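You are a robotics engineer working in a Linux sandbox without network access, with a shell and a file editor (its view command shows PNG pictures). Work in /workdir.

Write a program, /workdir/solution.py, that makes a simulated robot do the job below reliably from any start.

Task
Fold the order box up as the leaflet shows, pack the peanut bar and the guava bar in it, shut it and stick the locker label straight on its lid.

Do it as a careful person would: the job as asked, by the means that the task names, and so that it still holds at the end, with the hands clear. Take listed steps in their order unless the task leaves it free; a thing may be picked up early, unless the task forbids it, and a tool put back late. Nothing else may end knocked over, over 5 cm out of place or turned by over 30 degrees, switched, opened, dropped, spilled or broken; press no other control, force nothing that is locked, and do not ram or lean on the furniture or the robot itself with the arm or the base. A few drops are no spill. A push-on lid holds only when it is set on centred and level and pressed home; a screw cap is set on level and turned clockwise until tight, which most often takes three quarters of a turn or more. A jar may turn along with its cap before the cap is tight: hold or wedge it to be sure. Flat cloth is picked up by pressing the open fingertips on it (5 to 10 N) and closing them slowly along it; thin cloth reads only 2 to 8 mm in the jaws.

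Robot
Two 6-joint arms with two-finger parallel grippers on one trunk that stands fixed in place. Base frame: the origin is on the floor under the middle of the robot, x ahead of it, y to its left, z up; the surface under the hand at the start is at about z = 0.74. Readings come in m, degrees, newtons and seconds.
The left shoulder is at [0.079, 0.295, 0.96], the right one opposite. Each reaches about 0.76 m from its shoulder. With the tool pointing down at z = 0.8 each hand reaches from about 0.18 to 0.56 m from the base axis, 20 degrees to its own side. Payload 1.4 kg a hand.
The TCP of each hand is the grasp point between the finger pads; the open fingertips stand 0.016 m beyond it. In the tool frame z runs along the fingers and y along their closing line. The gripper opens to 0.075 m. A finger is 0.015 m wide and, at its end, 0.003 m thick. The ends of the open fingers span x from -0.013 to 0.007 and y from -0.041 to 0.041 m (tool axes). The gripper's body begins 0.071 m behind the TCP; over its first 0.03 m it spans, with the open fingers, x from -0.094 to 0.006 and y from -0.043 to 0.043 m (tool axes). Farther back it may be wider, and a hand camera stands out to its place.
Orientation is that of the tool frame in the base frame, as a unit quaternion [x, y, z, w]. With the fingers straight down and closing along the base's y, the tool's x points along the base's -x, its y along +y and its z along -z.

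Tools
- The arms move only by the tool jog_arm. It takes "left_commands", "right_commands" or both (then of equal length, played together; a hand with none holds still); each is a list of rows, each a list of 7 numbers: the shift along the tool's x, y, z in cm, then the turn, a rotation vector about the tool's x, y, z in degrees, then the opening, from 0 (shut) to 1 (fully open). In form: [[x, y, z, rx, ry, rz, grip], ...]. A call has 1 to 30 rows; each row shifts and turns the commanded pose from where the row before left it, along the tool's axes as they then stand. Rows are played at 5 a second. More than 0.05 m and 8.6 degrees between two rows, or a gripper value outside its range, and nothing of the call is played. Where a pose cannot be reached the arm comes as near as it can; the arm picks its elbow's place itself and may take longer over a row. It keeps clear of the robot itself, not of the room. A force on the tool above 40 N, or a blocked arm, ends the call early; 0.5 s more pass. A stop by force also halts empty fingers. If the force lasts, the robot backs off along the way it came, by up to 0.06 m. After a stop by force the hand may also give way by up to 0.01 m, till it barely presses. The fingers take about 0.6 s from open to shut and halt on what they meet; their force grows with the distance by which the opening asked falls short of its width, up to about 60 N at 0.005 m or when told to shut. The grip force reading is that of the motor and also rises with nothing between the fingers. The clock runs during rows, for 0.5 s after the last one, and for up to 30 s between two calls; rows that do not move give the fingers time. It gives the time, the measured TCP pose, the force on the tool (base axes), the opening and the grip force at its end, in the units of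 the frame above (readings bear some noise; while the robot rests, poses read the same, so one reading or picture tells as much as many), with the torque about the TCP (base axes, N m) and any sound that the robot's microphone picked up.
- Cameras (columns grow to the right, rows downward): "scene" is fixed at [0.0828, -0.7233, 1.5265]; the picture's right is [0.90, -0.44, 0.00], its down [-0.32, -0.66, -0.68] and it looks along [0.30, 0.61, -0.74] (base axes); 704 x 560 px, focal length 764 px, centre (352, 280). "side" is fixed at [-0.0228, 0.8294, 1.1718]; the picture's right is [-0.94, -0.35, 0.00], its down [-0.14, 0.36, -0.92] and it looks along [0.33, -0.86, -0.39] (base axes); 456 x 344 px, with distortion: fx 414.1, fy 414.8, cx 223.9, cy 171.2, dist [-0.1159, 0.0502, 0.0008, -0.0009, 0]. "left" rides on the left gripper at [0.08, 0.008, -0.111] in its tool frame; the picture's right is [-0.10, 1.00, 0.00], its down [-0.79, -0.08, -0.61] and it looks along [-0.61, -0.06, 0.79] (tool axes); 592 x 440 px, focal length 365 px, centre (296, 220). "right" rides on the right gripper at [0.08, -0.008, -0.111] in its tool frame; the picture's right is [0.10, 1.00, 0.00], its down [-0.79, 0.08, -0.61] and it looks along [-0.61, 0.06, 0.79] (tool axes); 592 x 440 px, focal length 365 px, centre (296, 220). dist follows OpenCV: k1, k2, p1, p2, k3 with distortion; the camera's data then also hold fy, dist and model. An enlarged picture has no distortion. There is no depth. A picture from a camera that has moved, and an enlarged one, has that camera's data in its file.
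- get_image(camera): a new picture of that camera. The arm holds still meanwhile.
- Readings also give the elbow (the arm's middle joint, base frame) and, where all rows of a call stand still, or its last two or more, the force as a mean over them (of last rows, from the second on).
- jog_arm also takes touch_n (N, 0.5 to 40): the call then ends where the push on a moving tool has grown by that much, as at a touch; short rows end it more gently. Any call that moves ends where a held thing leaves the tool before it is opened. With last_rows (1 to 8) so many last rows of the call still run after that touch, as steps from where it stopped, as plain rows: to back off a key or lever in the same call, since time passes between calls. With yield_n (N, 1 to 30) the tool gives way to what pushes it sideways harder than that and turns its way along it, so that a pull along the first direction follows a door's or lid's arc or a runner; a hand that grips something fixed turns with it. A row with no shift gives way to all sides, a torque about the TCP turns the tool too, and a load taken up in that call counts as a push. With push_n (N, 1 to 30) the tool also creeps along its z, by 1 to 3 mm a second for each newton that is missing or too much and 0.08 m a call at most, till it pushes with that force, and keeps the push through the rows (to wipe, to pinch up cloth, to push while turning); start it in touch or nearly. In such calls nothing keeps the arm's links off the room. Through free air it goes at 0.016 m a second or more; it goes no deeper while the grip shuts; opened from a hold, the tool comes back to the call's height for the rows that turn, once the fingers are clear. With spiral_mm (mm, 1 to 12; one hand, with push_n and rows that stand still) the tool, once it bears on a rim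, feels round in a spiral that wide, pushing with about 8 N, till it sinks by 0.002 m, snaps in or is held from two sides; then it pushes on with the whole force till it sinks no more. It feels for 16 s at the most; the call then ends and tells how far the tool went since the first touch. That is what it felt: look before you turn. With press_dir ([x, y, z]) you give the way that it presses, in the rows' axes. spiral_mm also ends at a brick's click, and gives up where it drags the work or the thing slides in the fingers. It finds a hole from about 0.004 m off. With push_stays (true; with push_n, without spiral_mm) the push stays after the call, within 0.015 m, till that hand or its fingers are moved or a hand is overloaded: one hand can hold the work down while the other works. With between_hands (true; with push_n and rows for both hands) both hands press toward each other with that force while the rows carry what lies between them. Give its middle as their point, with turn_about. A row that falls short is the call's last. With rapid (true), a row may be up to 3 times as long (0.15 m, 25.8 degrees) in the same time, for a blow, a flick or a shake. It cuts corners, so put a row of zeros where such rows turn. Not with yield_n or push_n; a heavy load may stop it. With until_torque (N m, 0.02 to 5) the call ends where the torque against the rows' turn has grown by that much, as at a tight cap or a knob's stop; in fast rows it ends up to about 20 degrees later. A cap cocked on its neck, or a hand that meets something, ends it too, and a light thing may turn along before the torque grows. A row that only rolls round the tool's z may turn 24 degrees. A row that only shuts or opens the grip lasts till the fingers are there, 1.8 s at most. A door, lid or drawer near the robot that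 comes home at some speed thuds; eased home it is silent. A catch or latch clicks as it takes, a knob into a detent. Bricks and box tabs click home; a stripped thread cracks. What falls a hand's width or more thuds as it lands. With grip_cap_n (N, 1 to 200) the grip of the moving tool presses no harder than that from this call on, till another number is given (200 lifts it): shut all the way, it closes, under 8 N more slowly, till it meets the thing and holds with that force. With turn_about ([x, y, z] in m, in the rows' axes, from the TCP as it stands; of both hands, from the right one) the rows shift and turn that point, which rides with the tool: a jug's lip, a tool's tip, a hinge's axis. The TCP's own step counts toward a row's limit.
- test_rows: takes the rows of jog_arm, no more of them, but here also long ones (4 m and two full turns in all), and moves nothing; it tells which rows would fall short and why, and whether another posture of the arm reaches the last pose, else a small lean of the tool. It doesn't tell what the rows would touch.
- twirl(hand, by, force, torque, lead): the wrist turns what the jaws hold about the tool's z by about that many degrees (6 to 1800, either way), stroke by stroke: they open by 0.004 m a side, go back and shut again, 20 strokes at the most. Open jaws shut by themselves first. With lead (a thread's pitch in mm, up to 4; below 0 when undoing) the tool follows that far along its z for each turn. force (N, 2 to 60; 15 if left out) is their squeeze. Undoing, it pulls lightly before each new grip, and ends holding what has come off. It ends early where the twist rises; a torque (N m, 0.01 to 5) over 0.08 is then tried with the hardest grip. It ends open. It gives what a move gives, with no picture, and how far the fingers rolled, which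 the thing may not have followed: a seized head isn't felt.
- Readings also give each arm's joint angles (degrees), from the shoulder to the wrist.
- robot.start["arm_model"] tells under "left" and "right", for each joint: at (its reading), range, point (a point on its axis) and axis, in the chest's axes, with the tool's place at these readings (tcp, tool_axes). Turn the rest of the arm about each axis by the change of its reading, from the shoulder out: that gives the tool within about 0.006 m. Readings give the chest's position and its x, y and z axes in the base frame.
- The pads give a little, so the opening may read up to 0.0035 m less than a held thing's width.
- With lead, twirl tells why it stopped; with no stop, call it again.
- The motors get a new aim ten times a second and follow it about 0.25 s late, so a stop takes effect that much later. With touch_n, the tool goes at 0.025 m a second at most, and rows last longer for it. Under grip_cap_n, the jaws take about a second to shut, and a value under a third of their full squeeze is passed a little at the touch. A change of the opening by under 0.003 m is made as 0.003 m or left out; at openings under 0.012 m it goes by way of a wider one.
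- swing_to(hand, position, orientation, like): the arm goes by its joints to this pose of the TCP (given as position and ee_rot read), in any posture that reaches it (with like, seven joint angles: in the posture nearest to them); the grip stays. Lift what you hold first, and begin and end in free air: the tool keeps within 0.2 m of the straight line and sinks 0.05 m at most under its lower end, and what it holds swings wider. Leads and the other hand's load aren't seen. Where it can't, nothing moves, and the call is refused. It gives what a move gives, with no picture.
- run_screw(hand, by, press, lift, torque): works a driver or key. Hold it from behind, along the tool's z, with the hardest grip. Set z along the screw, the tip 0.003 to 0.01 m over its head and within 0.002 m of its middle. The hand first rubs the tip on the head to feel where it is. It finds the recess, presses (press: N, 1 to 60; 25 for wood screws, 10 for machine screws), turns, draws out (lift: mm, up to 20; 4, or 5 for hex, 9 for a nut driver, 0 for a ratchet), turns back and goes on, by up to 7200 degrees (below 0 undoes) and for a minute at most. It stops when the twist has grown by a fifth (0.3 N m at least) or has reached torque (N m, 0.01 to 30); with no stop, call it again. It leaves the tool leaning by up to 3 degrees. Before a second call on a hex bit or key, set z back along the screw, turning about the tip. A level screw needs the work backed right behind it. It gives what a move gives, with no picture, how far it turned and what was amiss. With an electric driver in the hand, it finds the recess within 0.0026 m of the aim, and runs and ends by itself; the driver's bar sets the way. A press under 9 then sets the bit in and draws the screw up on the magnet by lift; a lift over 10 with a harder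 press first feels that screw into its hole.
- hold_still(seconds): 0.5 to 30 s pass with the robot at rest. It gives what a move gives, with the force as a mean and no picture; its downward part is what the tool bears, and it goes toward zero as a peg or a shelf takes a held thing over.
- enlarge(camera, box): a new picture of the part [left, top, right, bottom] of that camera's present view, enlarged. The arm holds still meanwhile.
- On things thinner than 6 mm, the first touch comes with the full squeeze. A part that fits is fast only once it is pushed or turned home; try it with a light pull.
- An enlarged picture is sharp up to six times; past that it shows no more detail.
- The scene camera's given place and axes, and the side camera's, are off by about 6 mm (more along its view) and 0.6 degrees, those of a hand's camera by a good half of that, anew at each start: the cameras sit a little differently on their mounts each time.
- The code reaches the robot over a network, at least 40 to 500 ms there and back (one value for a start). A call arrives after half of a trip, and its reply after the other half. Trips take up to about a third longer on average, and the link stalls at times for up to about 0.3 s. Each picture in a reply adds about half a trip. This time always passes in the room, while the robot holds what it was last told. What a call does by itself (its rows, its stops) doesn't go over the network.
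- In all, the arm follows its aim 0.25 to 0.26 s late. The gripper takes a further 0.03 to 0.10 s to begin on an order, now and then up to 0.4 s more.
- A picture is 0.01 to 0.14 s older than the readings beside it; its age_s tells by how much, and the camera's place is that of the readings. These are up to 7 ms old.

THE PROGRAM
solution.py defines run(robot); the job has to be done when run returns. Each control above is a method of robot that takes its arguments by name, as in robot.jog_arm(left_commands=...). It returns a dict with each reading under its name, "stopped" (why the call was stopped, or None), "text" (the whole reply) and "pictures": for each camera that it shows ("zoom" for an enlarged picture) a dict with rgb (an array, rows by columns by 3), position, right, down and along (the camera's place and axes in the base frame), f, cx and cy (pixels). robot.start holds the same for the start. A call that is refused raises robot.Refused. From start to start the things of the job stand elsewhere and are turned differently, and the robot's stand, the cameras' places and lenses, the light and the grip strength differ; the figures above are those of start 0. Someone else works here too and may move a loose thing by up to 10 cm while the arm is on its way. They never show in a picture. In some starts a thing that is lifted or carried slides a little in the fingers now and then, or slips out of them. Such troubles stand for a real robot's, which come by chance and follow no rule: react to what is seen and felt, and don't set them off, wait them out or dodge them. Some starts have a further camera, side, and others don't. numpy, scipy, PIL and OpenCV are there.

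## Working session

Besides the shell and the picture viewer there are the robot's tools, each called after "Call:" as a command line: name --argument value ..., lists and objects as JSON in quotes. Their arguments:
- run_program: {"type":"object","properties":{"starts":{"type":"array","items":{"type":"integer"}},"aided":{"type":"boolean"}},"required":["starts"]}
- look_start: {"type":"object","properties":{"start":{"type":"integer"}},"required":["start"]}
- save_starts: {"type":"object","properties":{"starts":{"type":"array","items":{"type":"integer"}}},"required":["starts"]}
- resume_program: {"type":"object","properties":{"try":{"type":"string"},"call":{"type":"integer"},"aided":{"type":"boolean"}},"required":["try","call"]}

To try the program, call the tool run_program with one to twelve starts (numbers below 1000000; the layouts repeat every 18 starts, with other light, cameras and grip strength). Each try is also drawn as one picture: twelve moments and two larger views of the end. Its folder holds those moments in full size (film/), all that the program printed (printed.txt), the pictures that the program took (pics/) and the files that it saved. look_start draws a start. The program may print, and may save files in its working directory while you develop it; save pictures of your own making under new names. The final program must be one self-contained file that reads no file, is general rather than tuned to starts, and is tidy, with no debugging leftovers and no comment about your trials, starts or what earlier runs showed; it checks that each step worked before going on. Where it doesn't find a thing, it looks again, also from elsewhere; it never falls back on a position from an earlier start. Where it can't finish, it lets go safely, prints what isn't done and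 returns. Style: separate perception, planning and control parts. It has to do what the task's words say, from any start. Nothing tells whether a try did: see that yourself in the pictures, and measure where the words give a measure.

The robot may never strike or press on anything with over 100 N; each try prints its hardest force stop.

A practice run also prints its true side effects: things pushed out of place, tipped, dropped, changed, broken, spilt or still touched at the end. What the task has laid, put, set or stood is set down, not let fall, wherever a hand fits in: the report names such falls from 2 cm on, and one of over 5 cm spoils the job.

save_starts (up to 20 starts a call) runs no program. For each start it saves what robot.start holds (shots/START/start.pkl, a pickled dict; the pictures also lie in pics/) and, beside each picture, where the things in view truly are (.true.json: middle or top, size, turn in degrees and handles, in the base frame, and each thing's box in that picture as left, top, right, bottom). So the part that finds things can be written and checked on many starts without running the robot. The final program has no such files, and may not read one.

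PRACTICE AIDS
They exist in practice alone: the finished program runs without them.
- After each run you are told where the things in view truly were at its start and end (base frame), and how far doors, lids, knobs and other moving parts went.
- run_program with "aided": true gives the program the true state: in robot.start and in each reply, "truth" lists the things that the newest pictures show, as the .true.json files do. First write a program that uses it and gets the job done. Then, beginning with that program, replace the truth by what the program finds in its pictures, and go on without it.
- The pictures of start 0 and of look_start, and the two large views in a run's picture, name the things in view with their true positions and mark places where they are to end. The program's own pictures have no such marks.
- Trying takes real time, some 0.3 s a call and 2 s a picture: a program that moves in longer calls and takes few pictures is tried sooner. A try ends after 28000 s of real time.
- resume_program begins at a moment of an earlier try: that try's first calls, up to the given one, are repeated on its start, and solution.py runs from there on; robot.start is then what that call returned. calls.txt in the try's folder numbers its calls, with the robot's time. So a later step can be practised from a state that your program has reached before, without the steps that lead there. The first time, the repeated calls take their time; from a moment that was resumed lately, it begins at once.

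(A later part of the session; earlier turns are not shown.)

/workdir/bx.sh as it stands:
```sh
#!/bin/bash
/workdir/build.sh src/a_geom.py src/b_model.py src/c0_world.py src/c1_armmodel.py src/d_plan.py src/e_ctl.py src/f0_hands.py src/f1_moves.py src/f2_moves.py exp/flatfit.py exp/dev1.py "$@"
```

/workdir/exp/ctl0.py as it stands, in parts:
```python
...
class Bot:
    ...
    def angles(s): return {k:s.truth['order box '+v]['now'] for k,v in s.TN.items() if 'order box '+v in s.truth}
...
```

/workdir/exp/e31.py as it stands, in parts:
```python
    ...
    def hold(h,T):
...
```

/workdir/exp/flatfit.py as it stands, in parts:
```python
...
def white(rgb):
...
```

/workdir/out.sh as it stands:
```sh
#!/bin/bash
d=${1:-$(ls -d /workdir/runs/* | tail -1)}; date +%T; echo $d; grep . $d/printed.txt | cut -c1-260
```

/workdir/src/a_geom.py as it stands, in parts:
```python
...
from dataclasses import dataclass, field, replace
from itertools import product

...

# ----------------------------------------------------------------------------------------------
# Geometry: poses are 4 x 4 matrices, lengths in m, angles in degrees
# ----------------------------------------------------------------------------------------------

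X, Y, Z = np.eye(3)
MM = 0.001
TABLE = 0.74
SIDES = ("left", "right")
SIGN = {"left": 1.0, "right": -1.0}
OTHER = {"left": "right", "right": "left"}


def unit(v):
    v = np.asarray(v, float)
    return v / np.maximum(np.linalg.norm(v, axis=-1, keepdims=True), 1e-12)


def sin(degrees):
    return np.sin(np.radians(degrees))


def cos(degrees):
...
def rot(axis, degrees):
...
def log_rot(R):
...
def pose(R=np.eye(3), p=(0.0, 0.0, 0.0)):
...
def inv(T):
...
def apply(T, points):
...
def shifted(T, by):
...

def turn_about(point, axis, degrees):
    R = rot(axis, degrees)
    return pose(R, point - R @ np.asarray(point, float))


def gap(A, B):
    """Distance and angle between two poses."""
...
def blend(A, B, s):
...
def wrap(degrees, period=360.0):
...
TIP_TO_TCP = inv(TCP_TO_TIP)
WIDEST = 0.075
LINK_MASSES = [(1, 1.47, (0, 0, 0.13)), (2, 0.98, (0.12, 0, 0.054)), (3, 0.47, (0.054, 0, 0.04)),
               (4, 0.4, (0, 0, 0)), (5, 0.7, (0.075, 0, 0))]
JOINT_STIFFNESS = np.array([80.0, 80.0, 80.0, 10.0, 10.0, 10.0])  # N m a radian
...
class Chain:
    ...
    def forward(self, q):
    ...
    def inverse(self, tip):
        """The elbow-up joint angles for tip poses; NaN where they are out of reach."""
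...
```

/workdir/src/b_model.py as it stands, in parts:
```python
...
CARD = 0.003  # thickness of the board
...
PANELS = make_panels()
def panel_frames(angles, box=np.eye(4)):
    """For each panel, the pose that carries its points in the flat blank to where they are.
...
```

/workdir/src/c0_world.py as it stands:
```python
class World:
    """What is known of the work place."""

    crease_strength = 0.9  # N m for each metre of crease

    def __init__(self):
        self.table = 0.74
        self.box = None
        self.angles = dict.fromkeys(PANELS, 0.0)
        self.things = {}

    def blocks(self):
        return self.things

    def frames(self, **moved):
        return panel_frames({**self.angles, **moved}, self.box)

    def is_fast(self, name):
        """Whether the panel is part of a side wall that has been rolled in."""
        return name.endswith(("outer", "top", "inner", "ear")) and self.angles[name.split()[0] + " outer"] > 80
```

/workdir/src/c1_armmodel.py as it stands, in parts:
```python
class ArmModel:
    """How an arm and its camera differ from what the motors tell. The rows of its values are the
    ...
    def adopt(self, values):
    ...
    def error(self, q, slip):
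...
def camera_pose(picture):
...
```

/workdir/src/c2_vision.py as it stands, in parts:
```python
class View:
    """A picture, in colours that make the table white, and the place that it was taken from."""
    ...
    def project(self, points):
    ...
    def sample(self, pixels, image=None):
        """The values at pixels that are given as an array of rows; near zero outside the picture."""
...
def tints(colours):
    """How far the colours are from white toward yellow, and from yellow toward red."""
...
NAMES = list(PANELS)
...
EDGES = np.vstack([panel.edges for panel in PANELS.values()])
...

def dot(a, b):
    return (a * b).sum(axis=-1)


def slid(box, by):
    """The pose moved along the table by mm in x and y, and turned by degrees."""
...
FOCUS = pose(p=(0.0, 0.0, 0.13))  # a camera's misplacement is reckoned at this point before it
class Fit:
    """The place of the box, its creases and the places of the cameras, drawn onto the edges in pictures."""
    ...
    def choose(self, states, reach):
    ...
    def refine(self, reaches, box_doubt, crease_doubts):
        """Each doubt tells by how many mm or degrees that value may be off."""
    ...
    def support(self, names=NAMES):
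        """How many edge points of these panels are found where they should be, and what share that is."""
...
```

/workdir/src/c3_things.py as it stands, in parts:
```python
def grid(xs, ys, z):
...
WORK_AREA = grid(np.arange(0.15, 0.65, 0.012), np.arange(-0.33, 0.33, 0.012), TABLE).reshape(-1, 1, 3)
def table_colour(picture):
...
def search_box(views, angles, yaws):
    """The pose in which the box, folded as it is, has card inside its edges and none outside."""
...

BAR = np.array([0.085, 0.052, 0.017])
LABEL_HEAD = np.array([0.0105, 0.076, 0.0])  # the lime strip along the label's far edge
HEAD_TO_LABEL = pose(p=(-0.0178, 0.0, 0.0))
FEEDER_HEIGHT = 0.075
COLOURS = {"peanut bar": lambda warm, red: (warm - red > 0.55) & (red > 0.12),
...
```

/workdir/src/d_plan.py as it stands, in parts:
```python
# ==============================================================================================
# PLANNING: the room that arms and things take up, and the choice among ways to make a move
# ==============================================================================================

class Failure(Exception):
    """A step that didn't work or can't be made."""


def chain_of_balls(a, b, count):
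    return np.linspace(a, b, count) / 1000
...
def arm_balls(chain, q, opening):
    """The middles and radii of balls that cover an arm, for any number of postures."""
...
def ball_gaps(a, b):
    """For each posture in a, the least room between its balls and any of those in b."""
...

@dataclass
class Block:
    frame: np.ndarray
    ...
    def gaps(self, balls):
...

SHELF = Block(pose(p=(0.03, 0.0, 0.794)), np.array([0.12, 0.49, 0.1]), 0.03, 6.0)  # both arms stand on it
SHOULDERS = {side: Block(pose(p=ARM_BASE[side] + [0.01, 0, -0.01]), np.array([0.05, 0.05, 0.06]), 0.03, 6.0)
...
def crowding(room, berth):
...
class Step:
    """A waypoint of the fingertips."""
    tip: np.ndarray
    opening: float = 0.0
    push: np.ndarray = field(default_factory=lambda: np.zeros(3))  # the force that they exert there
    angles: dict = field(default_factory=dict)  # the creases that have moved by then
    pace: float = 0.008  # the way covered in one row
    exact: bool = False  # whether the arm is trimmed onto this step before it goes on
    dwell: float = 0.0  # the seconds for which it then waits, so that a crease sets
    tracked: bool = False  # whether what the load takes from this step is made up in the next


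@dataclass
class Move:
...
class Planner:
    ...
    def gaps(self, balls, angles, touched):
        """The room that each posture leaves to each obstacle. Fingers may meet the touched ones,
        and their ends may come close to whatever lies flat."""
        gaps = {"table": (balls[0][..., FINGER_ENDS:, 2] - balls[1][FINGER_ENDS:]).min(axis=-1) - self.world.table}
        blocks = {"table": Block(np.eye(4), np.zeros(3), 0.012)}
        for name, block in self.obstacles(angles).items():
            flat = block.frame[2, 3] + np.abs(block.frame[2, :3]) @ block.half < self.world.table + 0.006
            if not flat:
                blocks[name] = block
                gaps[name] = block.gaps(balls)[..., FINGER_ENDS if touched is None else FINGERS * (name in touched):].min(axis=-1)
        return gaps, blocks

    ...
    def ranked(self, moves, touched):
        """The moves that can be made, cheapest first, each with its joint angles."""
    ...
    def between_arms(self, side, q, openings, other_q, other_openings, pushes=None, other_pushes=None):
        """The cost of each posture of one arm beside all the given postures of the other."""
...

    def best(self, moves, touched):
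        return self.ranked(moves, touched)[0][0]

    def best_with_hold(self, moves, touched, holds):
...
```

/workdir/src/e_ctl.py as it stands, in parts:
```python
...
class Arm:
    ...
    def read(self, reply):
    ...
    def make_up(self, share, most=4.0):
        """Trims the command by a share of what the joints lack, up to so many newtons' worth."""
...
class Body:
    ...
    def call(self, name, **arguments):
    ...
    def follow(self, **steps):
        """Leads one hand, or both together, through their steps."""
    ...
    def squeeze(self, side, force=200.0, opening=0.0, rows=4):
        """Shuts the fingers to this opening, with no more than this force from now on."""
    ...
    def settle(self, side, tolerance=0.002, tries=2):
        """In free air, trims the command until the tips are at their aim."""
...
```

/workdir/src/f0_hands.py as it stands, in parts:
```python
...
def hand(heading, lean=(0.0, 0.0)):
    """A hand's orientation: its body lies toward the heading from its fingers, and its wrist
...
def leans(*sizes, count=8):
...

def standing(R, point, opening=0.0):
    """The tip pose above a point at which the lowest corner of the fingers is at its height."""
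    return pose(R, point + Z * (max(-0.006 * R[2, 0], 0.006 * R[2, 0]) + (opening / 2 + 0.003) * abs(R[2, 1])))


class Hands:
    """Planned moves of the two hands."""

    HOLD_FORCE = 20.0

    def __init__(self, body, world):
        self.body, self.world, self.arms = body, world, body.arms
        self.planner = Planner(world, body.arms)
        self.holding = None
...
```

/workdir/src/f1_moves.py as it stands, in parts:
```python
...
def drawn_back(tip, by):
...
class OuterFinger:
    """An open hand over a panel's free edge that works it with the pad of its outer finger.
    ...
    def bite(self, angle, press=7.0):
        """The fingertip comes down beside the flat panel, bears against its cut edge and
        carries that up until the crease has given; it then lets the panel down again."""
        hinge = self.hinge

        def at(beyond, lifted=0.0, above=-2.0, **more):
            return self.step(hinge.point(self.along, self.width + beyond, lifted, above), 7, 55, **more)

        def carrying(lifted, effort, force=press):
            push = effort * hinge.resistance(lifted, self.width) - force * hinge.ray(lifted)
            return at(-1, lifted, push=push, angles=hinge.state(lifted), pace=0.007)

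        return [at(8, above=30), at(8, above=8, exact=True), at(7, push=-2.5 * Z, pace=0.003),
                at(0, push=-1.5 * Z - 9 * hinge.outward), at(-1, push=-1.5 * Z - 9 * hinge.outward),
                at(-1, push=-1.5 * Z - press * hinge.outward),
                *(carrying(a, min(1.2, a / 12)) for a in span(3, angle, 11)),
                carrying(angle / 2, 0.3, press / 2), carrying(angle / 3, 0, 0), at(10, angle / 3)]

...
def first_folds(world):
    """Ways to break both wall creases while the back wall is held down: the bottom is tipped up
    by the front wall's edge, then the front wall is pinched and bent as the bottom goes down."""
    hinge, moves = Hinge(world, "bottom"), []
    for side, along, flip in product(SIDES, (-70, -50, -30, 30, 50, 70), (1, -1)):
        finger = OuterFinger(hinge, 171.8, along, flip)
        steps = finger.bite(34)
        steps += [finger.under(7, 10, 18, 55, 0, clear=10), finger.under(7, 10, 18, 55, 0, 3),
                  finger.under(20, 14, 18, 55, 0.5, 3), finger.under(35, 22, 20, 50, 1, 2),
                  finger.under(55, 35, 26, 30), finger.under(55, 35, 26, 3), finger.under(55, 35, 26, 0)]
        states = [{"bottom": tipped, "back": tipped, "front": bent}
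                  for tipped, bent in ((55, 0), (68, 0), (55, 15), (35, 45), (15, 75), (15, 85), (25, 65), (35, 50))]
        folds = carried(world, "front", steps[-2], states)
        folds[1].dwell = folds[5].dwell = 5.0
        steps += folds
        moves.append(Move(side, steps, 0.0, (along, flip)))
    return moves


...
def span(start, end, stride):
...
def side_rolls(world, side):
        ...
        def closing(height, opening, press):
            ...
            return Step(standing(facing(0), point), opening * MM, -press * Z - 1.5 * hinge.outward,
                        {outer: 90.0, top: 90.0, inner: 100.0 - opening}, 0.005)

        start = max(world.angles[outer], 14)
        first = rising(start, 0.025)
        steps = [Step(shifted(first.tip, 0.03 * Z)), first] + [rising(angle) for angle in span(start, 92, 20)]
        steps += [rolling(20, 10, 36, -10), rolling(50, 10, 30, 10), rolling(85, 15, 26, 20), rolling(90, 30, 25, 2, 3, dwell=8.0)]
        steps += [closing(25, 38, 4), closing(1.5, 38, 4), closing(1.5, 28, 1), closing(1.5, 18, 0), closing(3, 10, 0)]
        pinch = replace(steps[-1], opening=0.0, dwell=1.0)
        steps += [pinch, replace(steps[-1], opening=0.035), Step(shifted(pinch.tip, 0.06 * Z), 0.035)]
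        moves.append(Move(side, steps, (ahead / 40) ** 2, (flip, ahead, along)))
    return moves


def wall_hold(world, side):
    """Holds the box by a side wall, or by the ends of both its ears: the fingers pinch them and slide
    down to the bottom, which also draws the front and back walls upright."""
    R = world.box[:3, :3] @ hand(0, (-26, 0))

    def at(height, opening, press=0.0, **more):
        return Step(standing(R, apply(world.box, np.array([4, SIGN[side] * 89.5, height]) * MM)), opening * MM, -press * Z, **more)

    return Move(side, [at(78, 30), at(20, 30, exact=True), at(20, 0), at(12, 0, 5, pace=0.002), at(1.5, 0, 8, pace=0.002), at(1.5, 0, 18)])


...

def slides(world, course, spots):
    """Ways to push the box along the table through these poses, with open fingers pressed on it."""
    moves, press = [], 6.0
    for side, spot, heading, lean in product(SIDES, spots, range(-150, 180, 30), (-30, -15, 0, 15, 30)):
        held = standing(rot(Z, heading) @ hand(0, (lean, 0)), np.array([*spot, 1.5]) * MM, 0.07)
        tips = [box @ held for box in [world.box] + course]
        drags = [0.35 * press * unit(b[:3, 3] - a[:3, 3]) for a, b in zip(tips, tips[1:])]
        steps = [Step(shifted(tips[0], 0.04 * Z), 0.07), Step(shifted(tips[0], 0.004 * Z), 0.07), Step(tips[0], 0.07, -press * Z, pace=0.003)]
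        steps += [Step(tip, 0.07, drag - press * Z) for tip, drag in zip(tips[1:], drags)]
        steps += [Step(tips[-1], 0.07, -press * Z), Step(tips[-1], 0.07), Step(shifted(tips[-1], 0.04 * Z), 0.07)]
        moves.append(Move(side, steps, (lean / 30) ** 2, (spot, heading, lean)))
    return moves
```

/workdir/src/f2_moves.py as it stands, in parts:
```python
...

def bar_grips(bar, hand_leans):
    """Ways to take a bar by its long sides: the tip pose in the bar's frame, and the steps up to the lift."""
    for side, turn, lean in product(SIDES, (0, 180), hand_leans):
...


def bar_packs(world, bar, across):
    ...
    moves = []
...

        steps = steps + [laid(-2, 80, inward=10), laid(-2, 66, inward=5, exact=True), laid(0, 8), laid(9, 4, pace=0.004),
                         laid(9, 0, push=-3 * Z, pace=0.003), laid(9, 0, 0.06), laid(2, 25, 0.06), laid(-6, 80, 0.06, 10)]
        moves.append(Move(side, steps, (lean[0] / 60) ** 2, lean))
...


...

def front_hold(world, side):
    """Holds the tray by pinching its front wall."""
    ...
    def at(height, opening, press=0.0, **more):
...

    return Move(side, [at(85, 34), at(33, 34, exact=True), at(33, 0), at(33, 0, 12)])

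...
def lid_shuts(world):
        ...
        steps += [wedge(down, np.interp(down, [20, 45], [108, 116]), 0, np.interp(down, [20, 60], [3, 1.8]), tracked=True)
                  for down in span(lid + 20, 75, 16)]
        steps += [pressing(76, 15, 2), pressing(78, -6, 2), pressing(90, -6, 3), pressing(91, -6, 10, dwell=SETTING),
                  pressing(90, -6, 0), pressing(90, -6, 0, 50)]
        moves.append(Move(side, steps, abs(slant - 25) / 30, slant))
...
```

View /workdir/tmp/m.png

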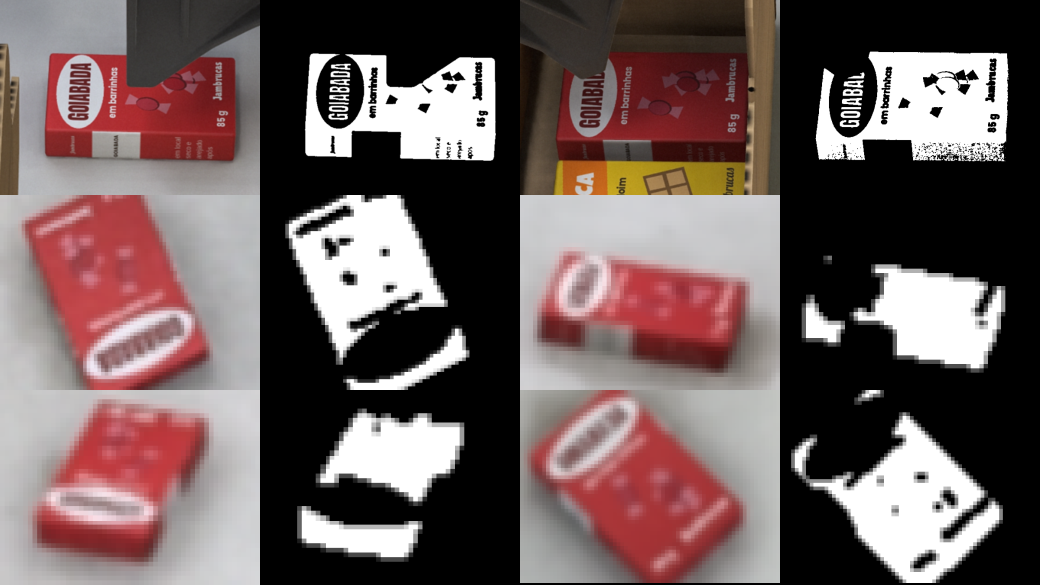

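```bash
cd /workdir && for r in 066 070 071 060; do ./out.sh runs/${r}_start4 | tail -n +2 | sed 's/lid=[0-9?]* tuck=[0-9?]* //' | cut -c1-170; done; ls runs/084_start4/pics | tail -4; du -sh runs; df -h /workdir | tail -1; tail -3 runs/084_start4/calls.txt | cut -c1-150
```

```text
runs/066_start4
left (-1, 24, -10) 5.41 {'tuck': (-4, 15), 'left wing': (4, 9), 'lid': (4, 9)} margin 22
149 470s roll10 box 349,34,0.3 front=88 back=91 lfe=90 lbe=90 lw=-1 lo=90 lt=95 li=26 rfe=90 rbe=90 | l -12,79,46 e-2,-1,-0 w[ 0.2 -2.7 -3.4] o30.6
150 473s roll12 box 349,34,0.3 front=88 back=91 lfe=90 lbe=90 lw=-1? lo=90 lt=99 li=52 rfe=90 rbe=90 | l -14,74,6 e-4,-2,2 w[ 1. -1.5 -6.4] o38.0
  >> 151 stopped in row 2 (left hand): the held thing left the tool; the commanded pose is now the measured one
153 476s roll13 box 349,34,0.3 front=88 back=91 lfe=90 lbe=90 lw=-1? lo=89 lt=90 li=73 rfe=90 rbe=90 | l -14,81,6 e0,0,0 w[ 0.4 -0.2 -1.4] o26.7
  >> 154 stopped in row 4 (left hand): the held thing left the tool; the commanded pose is now the measured one
156 480s roll14 box 349,34,0.5 front=88 back=91 lfe=90 lbe=90 lw=-1? lo=90 lt=71 li=101 rfe=90 rbe=90 | l -13,85,6 e0,0,0 w[ 0.5 -0.1 -1.6] o17.0
  >> 157 stopped in row 3 (left hand): the held thing left the tool; the commanded pose is now the measured one
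  >> 160 heard: click, click
160 485s roll15 box 350,33,0.3 front=88 back=91 lfe=90 lbe=90 lw=-1? lo=90 lt=80 li=99 rfe=90 rbe=90 | l -12,88,6 e-1,-3,1 w[ 0.4 -1.6 -1.1] o10.1
CHECKPOINT rolled 066_start4 160
161 487s pinch box 350,33,0.3 front=88 back=91 lfe=90 lbe=90 lw=-1? lo=90 lt=81 li=99 rfe=90 rbe=90 | l -12,89,6 e-1,-3,1 w[ 0.4 -1.6 -1.1] o9.0
    [90.3, 81.1, 99.4]
163 490s press box 350,33,0.3 front=88 back=91 lfe=90 lbe=90 lw=-1? lo=90 lt=81 li=99 rfe=90 rbe=90 | l -13,89,5 e-2,-2,-0 w[ 0.2 -0. -8.3] o9.0
    [90.3, 81.1, 99.4]
164 491s open box 350,33,0.3 front=88 back=91 lfe=90 lbe=90 lw=-1? lo=90 lt=81 li=99 rfe=90 rbe=90 | l -12,92,6 e-1,1,1 w[ 0.3 -0.6 -1.3] o15.9
    [89.6, 81.1, 98.8]
165 494s up box 350,33,0.2 front=88 back=91 lfe=90 lbe=90 lw=-1 lo=90 lt=81 li=98 rfe=90 rbe=90 | l -7,95,67 e4,4,1 w[-0.5 -1.1 -0.8] o35.0
    [89.6, 81.1, 98.1]
CHECKPOINT up 066_start4 165
runs/070_start4
# lift right (1, 0) cost 0.97 | hold (10, 88, 59.6) [-0.24  0.24] | cpu 0.5
183 544s lift21 box 353,34,1.3 front=88 back=90 lid=-2 tuck=1? lw=-1 rfe=90? rbe=90? ro=23 rt=1 ri=1 | r 1,-200,79 e1,-1,3 w[-0.4 0.7 -1.4] o54.5
# roll right (1, 24, -10) cost 0.51 | hold (-10, 88, 59.6) [-0.34  0.  ] | cpu 0.5
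195 579s roll10 box 353,33,1.0 front=88 back=91 lid=-1? tuck=1? lw=-1 lt=95 li=85 rt=96 ri=22 | r -9,-79,47 e1,0,-0 w[-0.2 2.7 -3.1] o32.2
  >> 196 stopped in row 12 (right hand): the held thing left the tool; the commanded pose is now the measured one
198 584s roll14 box 353,34,1.5 front=88 back=91 lid=-1? tuck=1? lw=-1 lt=95 li=86 rt=74 ri=98 | r -10,-87,6 e0,-0,-0 w[ 0.1 0.1 -1.1] o18.6
201 591s roll18 box 354,36,1.2 front=88 back=91 lid=-1? tuck=1? lw=-1 lt=94 li=85 rfe=89 rbe=89 ro=55 rt=57 ri=61 | r -12,-90,67 e-1,3,2 w[ 0.8 -0.8 -0.9] o34.5
EXC Failure('right inner at 60.6') [('main', 1402), ('need', 1343)]
runs/071_start4
# lift right (1, 0) cost 0.97 | hold (-10, 88, 59.6) [-0.34  0.  ] | cpu 0.3
183 544s lift21 box 353,34,1.3 front=88 back=91? lid=-1 tuck=1? lw=-1 lt=95 li=85 rfe=90? rbe=90? ro=23 rt=1 ri=1 | r 1,-200,79 e1,-0,3 w[-0.2 0.6 -1.3] o54.5
# roll right (1, 24, -10) cost 0.52 | hold (-10, 88, 59.6) [-0.24  0.24] | cpu 0.3
  >> 192 stopped in row 11 (right hand): the held thing left the tool; the commanded pose is now the measured one
194 582s roll14 box 353,35,1.5 front=88 back=91 lid=-1? tuck=1? lw=-1 lt=94 li=86 rt=71 ri=104 | r -10,-87,6 e0,0,0 w[ 0.3 0.2 -1.3] o18.2
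CHECKPOINT near 071_start4 194
195 584s up box 353,35,1.5 front=88 back=91 lid=-1? tuck=1? lw=-1 lt=94 li=86 rt=71 ri=104 | r -10,-86,13 e0,1,1 w[ 0.1 1.4 -0.2] o18.2
196 586s pinch box 353,35,1.5 front=88 back=91 lid=-1? tuck=1? lw=-1 lt=94 li=86 rt=69 ri=107 | r -11,-88,14 e0,-1,1 w[ 0.1 1.8 -0.6] o12.4
197 589s slide box 353,34,1.2 front=88 back=91 lid=-1? tuck=1? lw=-1 lt=94 li=86 rt=80 ri=101 | r -13,-91,5 e-3,-1,1 w[ 0.7 -0. -13.5] o8.7
198 592s off box 353,34,1.2 front=88 back=91 lid=-1? tuck=1? lw=-1 lt=94 li=86 rt=80 ri=99 | r -6,-92,76 e4,-1,2 w[-0.2 0.2 -0.8] o35.0
right None 0.00 {} margin 35
  >> 204 heard: click, click
206 610s top5 box 354,33,1.2 front=89 back=90 lid=-1 tuck=1 lw=-1? lt=93 li=86? | r -13,-85,86 e0,1,1 w[-0. -0.2 -0.5]
211 615s end box 354,33,1.5 front=89 back=91 lid=-1? tuck=1 lw=-1 lt=93 li=86
CHECKPOINT tray 071_start4 212
runs/060_start4
right None 0.00 {'lid': (0, 6), 'tuck': (0, 6), 'right wing': (0, 6)} margin 54
134 440s at box 349,35,0.5 front=80 back=80 lfe=80? lbe=90? lo=23 lt=1 li=1 rfe=91 rbe=91 | r 4,-90,22 e0,-0,-1 w[-0.1 -0.4 0.7] o8.3
137 443s hold1 box 349,35,0.1 front=80 back=80 lfe=80? lbe=90? lo=23 lt=1 li=1 rfe=91 rbe=91 | r 4,-90,22 e0,-0,-1 w[-0.1 -0.3 0.7] o2.8
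138 446s hold2 box 348,34,0.5 front=85 back=90 lfe=80? lbe=90? lo=23 lt=1 li=1 rfe=90 rbe=90 | r 1,-90,10 e-3,-2,-5 w[-0.4 -0.5 -2.3] o3.0
139 448s hold3 box 348,34,0.5 front=88 back=92 lfe=80? lbe=90? lo=23 lt=1 li=1 rfe=90 rbe=90 | r 1,-90,5 e-4,-1,1 w[ 0.8 -0.3 -9.5] o3.0
140 449s hold4 box 348,34,0.2 front=88 back=92 lfe=80? lbe=90? lo=23 lt=1 li=1 rfe=90 rbe=90 | r 0,-91,5 e-4,-2,1 w[ 0.7 -0.2 -19.5] o3.0
CHECKPOINT hold 060_start4 141
425_zoom.json
425_zoom.png
428_zoom.json
428_zoom.png
1.5G	runs
/dev/vda        252G  3.0G   79G   4% /
354 925.4 s enlarge
355 927.7 s jog_arm
356 928.0 s enlarge
```

```bash
cd /workdir && python3 - <<'E'
s=open('src/c3_things.py').read()
a=s.index("BAR = np.array")
s=s[:a]+'''def is_yellow(warm, red):
    return (warm - red > 0.58) & (red > 0.12)


def is_red(warm, red):
    return (red > 0.4) & (warm - red < 0.3 * red)


def is_lime(warm, red):
    return (warm - red > 0.5) & (red < 0.03)


# What is looked for: colour, size and height of the middle. Of the label it is the strip along its far edge.
LOOKS = {"peanut bar": (is_yellow, BAR, TABLE + BAR[2] / 2),
         "guava bar": (is_red, BAR, TABLE + BAR[2] / 2),
         "label": (is_lime, np.array([0.0105, 0.076, 0.0]), TABLE + FEEDER[2] + 0.0005)}
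STRIP_TO_LABEL = pose(p=(-0.0178, 0.0, 0.0))


def patches(view, name, height):
    """The patches of a thing's colour that lie over the table, largest first: where each is, and its outline."""
    mask = LOOKS[name][0](*tints(view.image)) & (view.image[..., 0] > 0.15)
    bridge = int(0.007 * view.f / np.linalg.norm(view.place[:3, 3] - WORK_AREA.mean(axis=0))) * 2 + 3
    mask = cv2.morphologyEx(mask.astype(np.uint8), cv2.MORPH_OPEN, np.ones((2, 2), np.uint8), anchor=(0, 0))
    mask = cv2.morphologyEx(np.roll(mask, (1, 1), (0, 1)), cv2.MORPH_CLOSE, np.ones((bridge, bridge), np.uint8))
    found = []
    for outline in cv2.findContours(mask, cv2.RETR_EXTERNAL, cv2.CHAIN_APPROX_SIMPLE)[0]:
        ray = view.place[:3, :3] @ np.r_[((outline.min(axis=0) + outline.max(axis=0))[0] / 2 - view.centre) / view.f, 1]
        depth = (height - view.place[2, 3]) / ray[2]
        place, area = view.place[:3, 3] + depth * ray, cv2.contourArea(outline) * (depth / view.f) ** 2
        if depth > 0 and 0.1 < place[0] < 0.82 and abs(place[1]) < 0.72 and 5e-5 < area < 0.01:
            found.append((area, pose(p=place), outline[:, 0]))
    return [entry[1:] for entry in sorted(found, key=lambda entry: -entry[0])]


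def fit_thing(view, name, height):
    """The pose of a thing that lies level with its middle at this height; None if the view doesn't show it whole."""
    corners = np.array(list(product((-0.5, 0.5), repeat=3))) * LOOKS[name][1]
    ways = np.array([cos(np.arange(0, 360, 3)), sin(np.arange(0, 360, 3))])
    for start, outline in patches(view, name, height)[:3]:
        extent, pixel = (outline @ ways).max(axis=0), (inv(view.place) @ start)[2, 3] / view.f / MM

        def misses(values):
            return ((view.project(apply(slid(start, values), corners)) @ ways).max(axis=0) - extent) * pixel - values[3]

        best = min((least_squares(misses, [0, 0, yaw, 0], loss="soft_l1", f_scale=0.7, max_nfev=25) for yaw in (-60, 1, 60)),
                   key=lambda result: result.cost)
        if np.percentile(np.abs(best.fun), 90) < 2.2 and abs(best.x[3]) < 2 + 2 * pixel:
            return slid(start, [*best.x[:2], wrap(best.x[2], 180)]) @ (STRIP_TO_LABEL if name == "label" else np.eye(4))
    return None


def find_table_edge(view):
    """The x of the table's front edge, or that of the robot's shelf if the view shows no edge before it."""
    eye, xs = view.place[:3, 3], np.arange(0.13, 0.37, 0.002)
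    colours = view.sample(view.project(grid(xs, np.arange(-0.4, 0.45, 0.005), TABLE)))
    bare = ((np.abs(tints(colours)[0]) < 0.15) & (colours[..., 1] > 0.5))[5:] & (colours[:-5, :, 1] > 0.01)
    sharp = np.abs(np.log(colours[5:] / colours[:-5])).max(axis=2) > 0.12
    hidden = SHELF_FRONT + max(0.0, SHELF_FRONT - eye[0]) * (SHELF_TOP - TABLE) / (eye[2] - SHELF_TOP)
    edges = xs[2:-3][((bare & sharp).sum(axis=1) > 12 + 0.65 * bare.sum(axis=1)) & (xs[2:-3] > hidden + 0.02)]
    return edges.max(initial=SHELF_FRONT) - 0.004


def find_leaflet(view):
    """The pose of the middle of the leaflet's foot, which shows as a long dark line; None if it doesn't."""
    spots = grid(np.arange(0.45, 1.0, 0.002), np.arange(-0.45, 0.5, 0.002), TABLE)
    colours = view.sample(view.project(spots))
    dark = cv2.morphologyEx(np.log(colours[..., 1]), cv2.MORPH_BLACKHAT, np.ones((11, 1))) > 0.08
    dark &= cv2.erode((colours[..., 2] < 0.62).astype(np.uint8), np.ones((11, 1))) == 0
    lines = cv2.HoughLinesP(dark.astype(np.uint8), 1, np.radians(0.5), 60, minLineLength=100, maxLineGap=2)
    ends = [] if lines is None else [spots[line[1::2], line[::2]] for line in lines.reshape(-1, 4)]
    feet = [((a + b) / 2, wrap(np.degrees(np.arctan2(a[0] - b[0], b[1] - a[1])), 180)) for a, b in ends]
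    return min((pose(rot(Z, yaw), middle) for middle, yaw in feet if abs(yaw) < 35), key=lambda foot: foot[0, 3], default=None)
'''
s=s.replace('''    mask = cv2.morphologyEx(mask.astype(np.uint8), cv2.MORPH_OPEN, np.ones((2, 2), np.uint8), anchor=(0, 0))
    mask = cv2.morphologyEx(np.roll(mask, (1, 1), (0, 1)), cv2.MORPH_CLOSE''','''    mask = cv2.morphologyEx(cv2.medianBlur(mask.astype(np.uint8), 3), cv2.MORPH_CLOSE''')
open('src/c3_things.py','w').write(s)

s=open('src/c1_armmodel.py').read()
s+='''

FINGER_POINTS = np.array([[0.0068, -0.0388, -0.0025], [0.0068, 0.0388, -0.0025]])  # as the hand's camera sees them, wide open


def find_fingertips(views, expected):
    """The pixels of the two fingertips, which stay dark and in place in all of a hand's views."""
    shade, tips = np.percentile([view.image[..., 0] for view in views], 70, axis=0).astype(np.float32), []
    for middle in expected:
        pixels = middle + grid(np.arange(-45, 45, 0.25), np.arange(-45, 45, 0.25), 0)[..., 1::-1]
        part = views[0].sample(pixels, shade)
        low, high = cv2.erode(part, np.ones((21, 21))), cv2.dilate(part, np.ones((21, 21)))
        dark = np.where(high - low > 0.2, part < (low + high) / 2, part < 0.5).astype(np.uint8)
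        outline = max(cv2.findContours(dark, cv2.RETR_EXTERNAL, cv2.CHAIN_APPROX_NONE)[0], key=cv2.contourArea)[:, 0]
        outline = pixels[outline[:, 1], outline[:, 0]]
        top = outline[:, 1].min()
        tips.append([outline[outline[:, 1] < top + 1.5, 0].mean(), top])
    return np.array(tips)


def calibrate(models, shots, anchor):
    """Fits the arms' models to shots of the flat blank, each with its joint angles, slip and fit.
    Tells by what pose the whole scene has to be moved along the table to suit the arms."""
    tips, weights = {}, {}
    for side, model in models.items():
        view = shots[side][0][2].views[0]
        tips[side] = find_fingertips([fit.views[0] for _, _, fit in shots[side]],
                                     view.project(apply(view.place @ inv(model.mount), FINGER_POINTS)))
        spreads = [fit.spread[-6:, -6:] + np.diag(np.repeat([0.4, 0.09], 3) ** 2) for _, _, fit in shots[side]]
        weights[side] = np.linalg.cholesky(np.linalg.inv(spreads))

    def misses(values):
        parts, shift = [values[:3] / [12, 12, 0.6]], slid(anchor, values) @ inv(anchor)
        for (side, model), own in zip(models.items(), values[3:].reshape(2, -1)):
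            model.adopt(own)
            q, slip, fits = (np.array(column) for column in zip(*shots[side]))
            places = model.chain.forward(q + model.error(q, slip)) @ model.mount @ FOCUS
            off = np.array([inv(shift @ fit.views[0].place @ FOCUS) for fit in fits]) @ places
            off = np.hstack([off[:, :3, 3] / MM, np.degrees(log_rot(off[:, :3, :3]))])
            view = fits[0].views[0]
            parts += [(model.values - model.USUAL) / model.SPREAD, np.einsum("ni,nij->nj", off, weights[side]),
                      (view.project(apply(view.place @ inv(model.mount), FINGER_POINTS)) - tips[side]) / 0.5]
        return np.concatenate([part.ravel() for part in parts])

    values = least_squares(misses, np.r_[0, 0, 0, np.tile(ArmModel.USUAL.ravel(), 2)], max_nfev=5).x
    values = least_squares(misses, values, loss="soft_l1", f_scale=2.5, max_nfev=5).x
    return slid(anchor, values) @ inv(anchor), misses(values).std()
'''
open('src/c4_armmodel.py','w').write(s)

s=open('src/d_plan.py').read()
a=s.index("@dataclass\nclass Block"); b=s.index("SHELF = Block")
block=s[a:b]; s=s[:a]+s[b:]
s=s.replace('SHELF = Block(pose(p=(0.03, 0.0, 0.794)), np.array([0.12, 0.49, 0.1]), 0.03, 6.0)  # both arms stand on it','SHELF = Block(pose(p=(SHELF_FRONT - 0.12, 0.0, SHELF_TOP - 0.1)), np.array([0.12, 0.49, 0.1]), 0.03, 6.0)')
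s=s.replace("is made up in the next\n","is made up in the next\n    squeeze: float = 0.0  # if given, the fingers take their opening at rest, and from then on grip no harder than this\n")
s=s.replace("self.world.table","TABLE")
s=s.replace('''class Failure(Exception):
    """A step that didn't work or can't be made."""


''','')
open('src/d_plan.py','w').write(s)
open('src/c0_world.py','w').write('''# ----------------------------------------------------------------------------------------------
# The work place
# ----------------------------------------------------------------------------------------------

BARS = ("peanut bar", "guava bar")
BAR = np.array([0.085, 0.052, 0.017])
FEEDER = np.array([0.143, 0.12, 0.075])  # with the label that stands out from it
SHELF_FRONT, SHELF_TOP = 0.15, 0.894  # both arms stand on this shelf


class Failure(Exception):
    """A step that didn't work or can't be made."""


'''+block+'''class World:
    """What is known of the work place."""

    crease_strength = 0.9  # N m for each metre of crease

    def __init__(self):
        self.box = None
        self.angles = dict.fromkeys(PANELS, 0.0)
        self.bars = {}  # the poses of those that lie on the table
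        self.label = None  # its pose on the feeder, with x toward the feeder
        self.leaflet = None
        self.table_edge = None

    def blocks(self):
        """The things that stand in an arm's way, apart from the box."""
        blocks = {name: Block(bar, BAR / 2, 0.012, 2.0) for name, bar in self.bars.items()}
        if self.label is not None:
            blocks["feeder"] = Block(self.label @ pose(p=(0.048, 0, -FEEDER[2] / 2)), FEEDER / 2)
        if self.leaflet is not None:
            blocks["leaflet"] = Block(self.leaflet @ pose(rot(Y, 20)) @ pose(p=(0.05, 0, 0.14)), np.array([0.05, 0.18, 0.15]))
        return blocks

    def frames(self, **moved):
        return panel_frames({**self.angles, **moved}, self.box)

    def corners(self):
        return np.vstack([apply(frame, PANELS[name].outline) for name, frame in self.frames().items()])
''')
for f in ('f1_moves','f2_moves'):
    s=open(f'src/{f}.py').read().replace("world.table","TABLE").replace("BAR = np.array([0.085, 0.052, 0.017])\n\n\n","")
    if f=='f1_moves':
        s=s[:s.index("def slides(")].rstrip()+"\n"
        a=s.index("        pinch = replace(steps[-1], opening=0.0"); b=s.index("        moves.append(Move(side, steps, (ahead / 40)")
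        s=s[:a]+'''        low = shifted(closing(1.5, 10, 0).tip, 0 * Z)
        high = shifted(low, 0.009 * Z)
        steps += [Step(high, 0.014), Step(high, squeeze=6.0), Step(high, push=-5 * Z), Step(low, push=-12 * Z, pace=0.002), Step(low),
                  Step(low, 0.03, squeeze=FULL_GRIP), Step(shifted(low, 0.07 * Z), 0.03)]
'''.replace("shifted(closing(1.5, 10, 0).tip, 0 * Z)","closing(1.5, 10, 0).tip")+s[b:]
        s=s.replace("at(20, 30, exact=True), at(20, 0), at(12, 0, 5, pace=0.002), at(1.5, 0, 8, pace=0.002), at(1.5, 0, 18)])","at(20, 30, exact=True), at(20, 8), at(20, 0, squeeze=5.0),\n                       at(12, 0, 5, pace=0.002), at(1.5, 0, 8, pace=0.002), at(1.5, 0, 18, angles={\"front\": 88.0, \"back\": 91.0})])")
        s=s.replace('''    for side, along, flip in product(SIDES, (-70, -50, -30, 30, 50, 70), (1, -1)):
        finger = OuterFinger(hinge, 171.8, along, flip)
''','''    for side, along, flip in product(SIDES, (-70, -50, -30, 30, 50, 70), (1, -1)):
        finger = OuterFinger(hinge, 171.8, along, flip)
        if -0.015 < hinge.point(along, finger.width, 0)[0] - world.table_edge < 0.022:
            continue
''').replace("finger.under(55, 35, 26, 3), finger.under(55, 35, 26, 0)]","finger.under(55, 35, 26, 3), finger.under(55, 35, 26, 0)]")
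        s=s.replace("carrying(angle / 3, 0, 0), at(10, angle / 3)]","carrying(angle / 3, 0, 0), at(10, angle / 3, check=True)]")
    else:
        s=s.replace("at(33, 0), at(33, 0, 12)]","at(33, 0, squeeze=25.0), at(33, 0, 12)]")
        a=s.index("def bar_grips"); b=s.index("def front_hold")
        s=s[:a]+'''BAR_BALLS = chain_of_balls((-30, 0, 0, 28), (30, 0, 0, 28), 3)


def bar_grips(bar, hand_leans):
    """Ways to take a bar by its long sides: the tip pose in the bar's frame, and the steps up to the lift."""
    for side, turn, lean in product(SIDES, (0, 180), hand_leans):
        held = standing(hand(0, lean), np.array([-0.005, 0, -0.004]), 0.06)
        grasp = bar @ pose(rot(Z, turn)) @ held
        yield side, lean, held, [Step(drawn_back(grasp, 0.075), WIDEST), Step(drawn_back(grasp, 0.025), WIDEST, exact=True),
                                 Step(grasp, WIDEST, pace=0.005), Step(grasp, 0.046, squeeze=5.0),
                                 Step(shifted(grasp, 0.015 * Z), 0.046, check=True)]


def bar_packs(world, bar, across):
    """Ways to lay a bar from front to back in the tray, this many mm left of its middle. The hand
    leans toward the robot there, so that it clears the lid."""
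    moves = []
    for side, lean, held, steps in bar_grips(bar, [(-30, 0), (-36, 0)]):
        def laid(back, height, opening=0.046, inward=0.0, **more):
            place = np.array([back, across - np.sign(across) * inward, height + 10]) * MM
            return Step(world.box @ pose(p=place) @ held, opening, **more)

        steps = steps + [laid(-2, 80, inward=10), laid(-2, 66, inward=5, exact=True), laid(0, 8), laid(9, 4, pace=0.004),
                         laid(9, 0, push=-3 * Z, pace=0.003), laid(9, 0), laid(9, 0, 0.06, squeeze=FULL_GRIP),
                         laid(2, 25, 0.06), laid(-6, 80, 0.06, 10)]
        moves.append(Move(side, steps, (lean[0] / 60) ** 2, lean))
    return moves


def bar_shifts(bar, goals):
    """Ways to put a bar down elsewhere on the table; each goal comes with its cost."""
    moves = []
    for side, lean, held, steps in bar_grips(bar, list(product((-45, -30, -15, 0, 15), (0, -12, 12)))):
        for cost, goal in goals:
            laid = goal @ held
            ending = [Step(shifted(laid, 0.015 * Z), 0.046), Step(laid, 0.046, -3 * Z, pace=0.004), Step(laid, 0.046),
                      Step(laid, WIDEST, squeeze=FULL_GRIP), Step(shifted(laid, 0.05 * Z), WIDEST)]
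            moves.append(Move(side, steps + ending, cost + (lean[0] / 40) ** 2 + (lean[1] / 10) ** 2, (lean, goal[:2, 3])))
    return moves


'''.replace(", 0.046, squeeze",", squeeze").replace(", 0.046, check",", check").replace("opening=0.046","opening=0.0").replace(", 0.046, -3 * Z",", push=-3 * Z").replace(", 0.046)",")")+s[b:]
        s=s.replace("                  for down in span(lid + 20, 75, 16)]\n","                  for down in span(lid + 20, 75, 16)]\n        steps[-1].check = True\n")
        s+='''

def label_grip(label, angle, flip, skew, slant):
    """The tip pose that pinches the label's near edge by its faces, with the hand raised by the angle."""
    R = rot(Z, skew) @ rot(Y, angle - 90) @ hand(-90 * flip, (0, slant))
    return label @ pose(R, (-0.011, 0, 0.003))


def lid_middle(world):
    return pose(world.box[:3, :3], apply(world.frames()["lid"], [0.1689, 0, -CARD / 2]))


def label_takes(world):
    """Ways to pinch the part of the label that stands out from the feeder and to peel it off; each
    ends in the pose in which that grip lays it on the lid."""
    moves = []
    for side, way in product(SIDES, product((40, 48, 56, 64), (1, -1), (-30, -15, 0, 15, 30, 40), (0, -15, -30))):
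        grip, laid = label_grip(world.label, *way), label_grip(lid_middle(world), *way)
        under = shifted(grip, -0.004 * Z)
        steps = [Step(drawn_back(grip, 0.06), 0.04), Step(drawn_back(under, 0.025), 0.04), Step(under, 0.04, exact=True),
                 Step(grip, 0.02), Step(grip, 0.01), Step(grip, squeeze=25.0), Step(drawn_back(shifted(grip, 0.012 * Z), 0.002), pace=0.003),
                 Step(drawn_back(shifted(grip, 0.03 * Z), 0.02), pace=0.004, check=True), Step(shifted(laid, 0.05 * Z)), Step(laid)]
        moves.append(Move(side, steps, ((way[0] - 35) / 25) ** 2 + (way[2] / 35) ** 2 + (way[3] / 50) ** 2, way))
    return moves


def label_laying(world, side, laid):
    """The steps that lay the label down, and those that draw the lower finger out from under it."""
    opened = shifted(laid, 0.005 * laid[:3, 1] * np.sign(laid[2, 1]))
    out = shifted(opened, -0.025 * unit(laid[:3, 2] * [1, 1, 0] + world.box[:3, 0]))
    return Move(side, [Step(shifted(laid, 0.03 * Z)), Step(shifted(laid, 0.02 * Z), exact=True), Step(laid, pace=0.003),
                       Step(laid, push=-2 * Z, check=True), Step(opened, 0.01), Step(opened, 0.01, squeeze=FULL_GRIP),
                       Step(out, 0.01, pace=0.003), Step(drawn_back(out, 0.03), 0.01)])


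def label_holds(world, side):
    """Ways to press the label's far part on the lid while the other hand still has its near edge."""
    moves, lid = [], lid_middle(world)
    for heading, ahead, out in product((-90, -60, -30, 0), (0, 12, 24), (25, 40)):
        tip = lid @ standing(hand(SIGN[side] * heading, (ahead, SIGN[side] * out)), np.array([0.012, SIGN[side] * 0.024, 0]))
        steps = [Step(drawn_back(tip, 0.045)), Step(shifted(tip, 0.008 * Z), exact=True), Step(tip, pace=0.003), Step(tip, push=-6 * Z)]
        moves.append(Move(side, steps, (out / 80) ** 2, (heading, ahead, out)))
    return moves


def label_rubs(world):
    """Ways to rub the label on, row by row: the fingers press on its middle and spread to its ends."""
    moves, lid = [], lid_middle(world)
    for side, lean in product(SIDES, (0, -12, -24)):
        steps = []
        for row in (0.015, 0.0, -0.015):
            tip = lid @ standing(hand(0, (lean, 0)), row * X)
            steps += [Step(shifted(tip, 0.008 * Z), 0.004, exact=True), Step(tip, 0.004, pace=0.003)]
            steps += [Step(tip, opening, -7 * Z) for opening in np.linspace(0.004, 0.066, 7)]
            steps += [steps[-1], Step(tip, 0.066), Step(shifted(tip, 0.01 * Z), 0.066)]
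        moves.append(Move(side, [Step(shifted(steps[0].tip, 0.03 * Z))] + steps, (lean / 24) ** 2, lean))
    return moves
'''
    open(f'src/{f}.py','w').write(s)
s=open('src/a_geom.py').read().replace("WIDEST = 0.075\n","WIDEST = 0.075\nFULL_GRIP = 200.0\n")
s=s.replace('''def sin(degrees)''','''def dot(a, b):
    return (a * b).sum(axis=-1)


def sin(degrees)''').replace('''def turn_about''','''def slid(T, by):
    """The pose moved along the table by mm in x and y, and turned by degrees."""
    return pose(rot(Z, by[2]) @ T[:3, :3], T[:3, 3] + [by[0] * MM, by[1] * MM, 0])


def yaw_of(T):
    return np.degrees(np.arctan2(T[1, 0], T[0, 0]))


def turn_about''')
open('src/a_geom.py','w').write(s)
s=open('src/c2_vision.py').read(); a=s.index("def dot("); b=s.index("FOCUS = "); open('src/c2_vision.py','w').write('''# ==============================================================================================
# PERCEPTION: the box and its creases by their edges, the other things by their colours
# ==============================================================================================

'''+s[:a]+s[b:])
s=open('src/f0_hands.py').read(); a=s.index("class Hands"); open('src/f0_poses.py','w').write(s[:a].rstrip()+"\n")
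E
rm src/c1_armmodel.py src/f0_hands.py; mv src/e_ctl.py src/g0_body.py
cat > src/f3_places.py <<'E'
RIM = EDGES[EDGES[:, 6] > 0][::4, :3]  # points round the flat blank
NEAR_RIM = RIM[RIM[:, 0] < 0.115]  # those that stay low once the lid is up
BLANK_MIDDLE = pose(p=(0.05, 0.0, 0.0))


def lying(x, y, yaw=0.0, height=CARD / 2):
    return pose(rot(Z, yaw), (x, y, TABLE + height))


def rim_gaps(block, boxes, rim=RIM):
    return block.gaps((apply(np.array(boxes), rim), 0.0)).min(axis=-1)


def blank_costs(world, boxes, berth):
    """How near the flat blank comes, in each of these poses, to what stands on the table for good."""
    blocks = [block for name, block in world.blocks().items() if name not in BARS] + [SHELF]
    return sum(crowding(rim_gaps(block, boxes), berth) for block in blocks)


def work_place(world):
    """Where both hands can get at the box from all sides."""
    ys = np.arange(0.035, 0.085, 0.005)
    boxes = [lying(max(0.355, world.table_edge + 0.08), y) for y in ys]
    return boxes[np.argmin(((ys - ys[0]) / 0.04) ** 2 + 3 * crowding(rim_gaps(world.blocks()["feeder"], boxes, NEAR_RIM), 0.08))]


def first_place_costs(world, boxes):
    """How ill each pose of the flat blank suits the first fold, for which a finger needs table before its front edge."""
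    boxes, goal = np.array(boxes), work_place(world)
    front = apply(boxes, np.array([-0.1153, 0, 0]))[:, 0]
    yaws = np.array([yaw_of(box) for box in boxes])
    return ((((boxes - goal)[:, :2, 3] / [0.07, 0.05]) ** 2).sum(axis=1) + (yaws / 14) ** 2 + 3 * blank_costs(world, boxes, 0.015)
            + 6 * crowding(front - world.table_edge, 0.042) + 15 * crowding(front - SHELF_FRONT, 0.07))


def blank_course(world):
    """Poses through which the flat blank slides to the best place for the first fold."""
    boxes = [lying(*place) for place in product(np.arange(0.28, 0.47, 0.008), np.arange(-0.03, 0.14, 0.015), range(-15, 16, 5))]
    start, goal = world.box @ BLANK_MIDDLE, boxes[first_place_costs(world, boxes).argmin()] @ BLANK_MIDDLE
    distance, angle = gap(start, goal)
    shares, courses = np.linspace(0, 1, int(max(distance / 0.02, angle / 8)) + 2)[1:], []
    for detour in product(np.arange(-0.06, 0.07, 0.02), repeat=2):
        course = [shifted(blend(start, goal, s), sin(180 * s) * np.r_[detour, 0]) @ inv(BLANK_MIDDLE) for s in shares]
        courses.append((blank_costs(world, course, 0.02).sum() + 10 * np.hypot(*detour), course))
    return min(courses, key=lambda entry: entry[0])[1]


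def slides(world, course, side):
    """Ways for one hand to press on its own end of the flat blank and to take it through these poses."""
    moves, press, boxes = [], 6.0, np.array([world.box] + course)
    spots = [(u, s * v) for s in (1, -1) for u, v in ((0, 185), (0, 122), (35, 185), (-35, 185), (-86, 60), (-85, 115), (85, 115), (170, 55), (250, 30))]
    for spot, heading, lean in product(spots, (-40, 0, 40), product((0, -20, -35), (0, 20))):
        points = apply(boxes, np.array([*spot, 1.5]) * MM)
        aside = (SIGN[side] * (points - (boxes @ BLANK_MIDDLE)[:, :3, 3])[:, 1]).min()
        if aside > 0.07 and points[:, 0].min() > world.table_edge + 0.03:
            tips = standing(hand(heading, (lean[0], SIGN[side] * lean[1])), points)
            steps = [Step(shifted(tips[0], 0.04 * Z)), Step(shifted(tips[0], 0.005 * Z)), Step(tips[0], push=-press * Z, pace=0.003)]
            steps += [Step(tip, push=press * (0.38 * unit(way) - Z)) for tip, way in zip(tips[1:], np.diff(points, axis=0))]
            steps += [steps[-1], Step(tips[-1], push=-press * Z), Step(tips[-1]), Step(shifted(tips[-1], 0.04 * Z))]
            moves.append(Move(side, steps, (np.hypot(*lean) / 45) ** 2 + (heading / 120) ** 2 + 0.1 / aside, (spot, heading, lean)))
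    return moves


def box_carry(world, side, tip, goal):
    """The hand that pinches the front wall lets the bottom down and takes the box to the goal."""
    held, steps = inv(world.frames()["front"]) @ tip, [Step(tip)]
    for share in span(0, 1, 0.3)[1:]:
        state = {"bottom": 15.0, "front": 50.0}
        steps.append(Step(panel_frames(state, blend(world.box, goal, share))["front"] @ held, angles=state))
    state = {"bottom": 0.0, "front": 62.0}
    return Move(side, steps + [Step(panel_frames(state, goal)["front"] @ held, angles=state)])


def needed_room(world, course):
    """Points of the table that the box passes on its course and that the fingers need round it afterward."""
    work = work_place(world)
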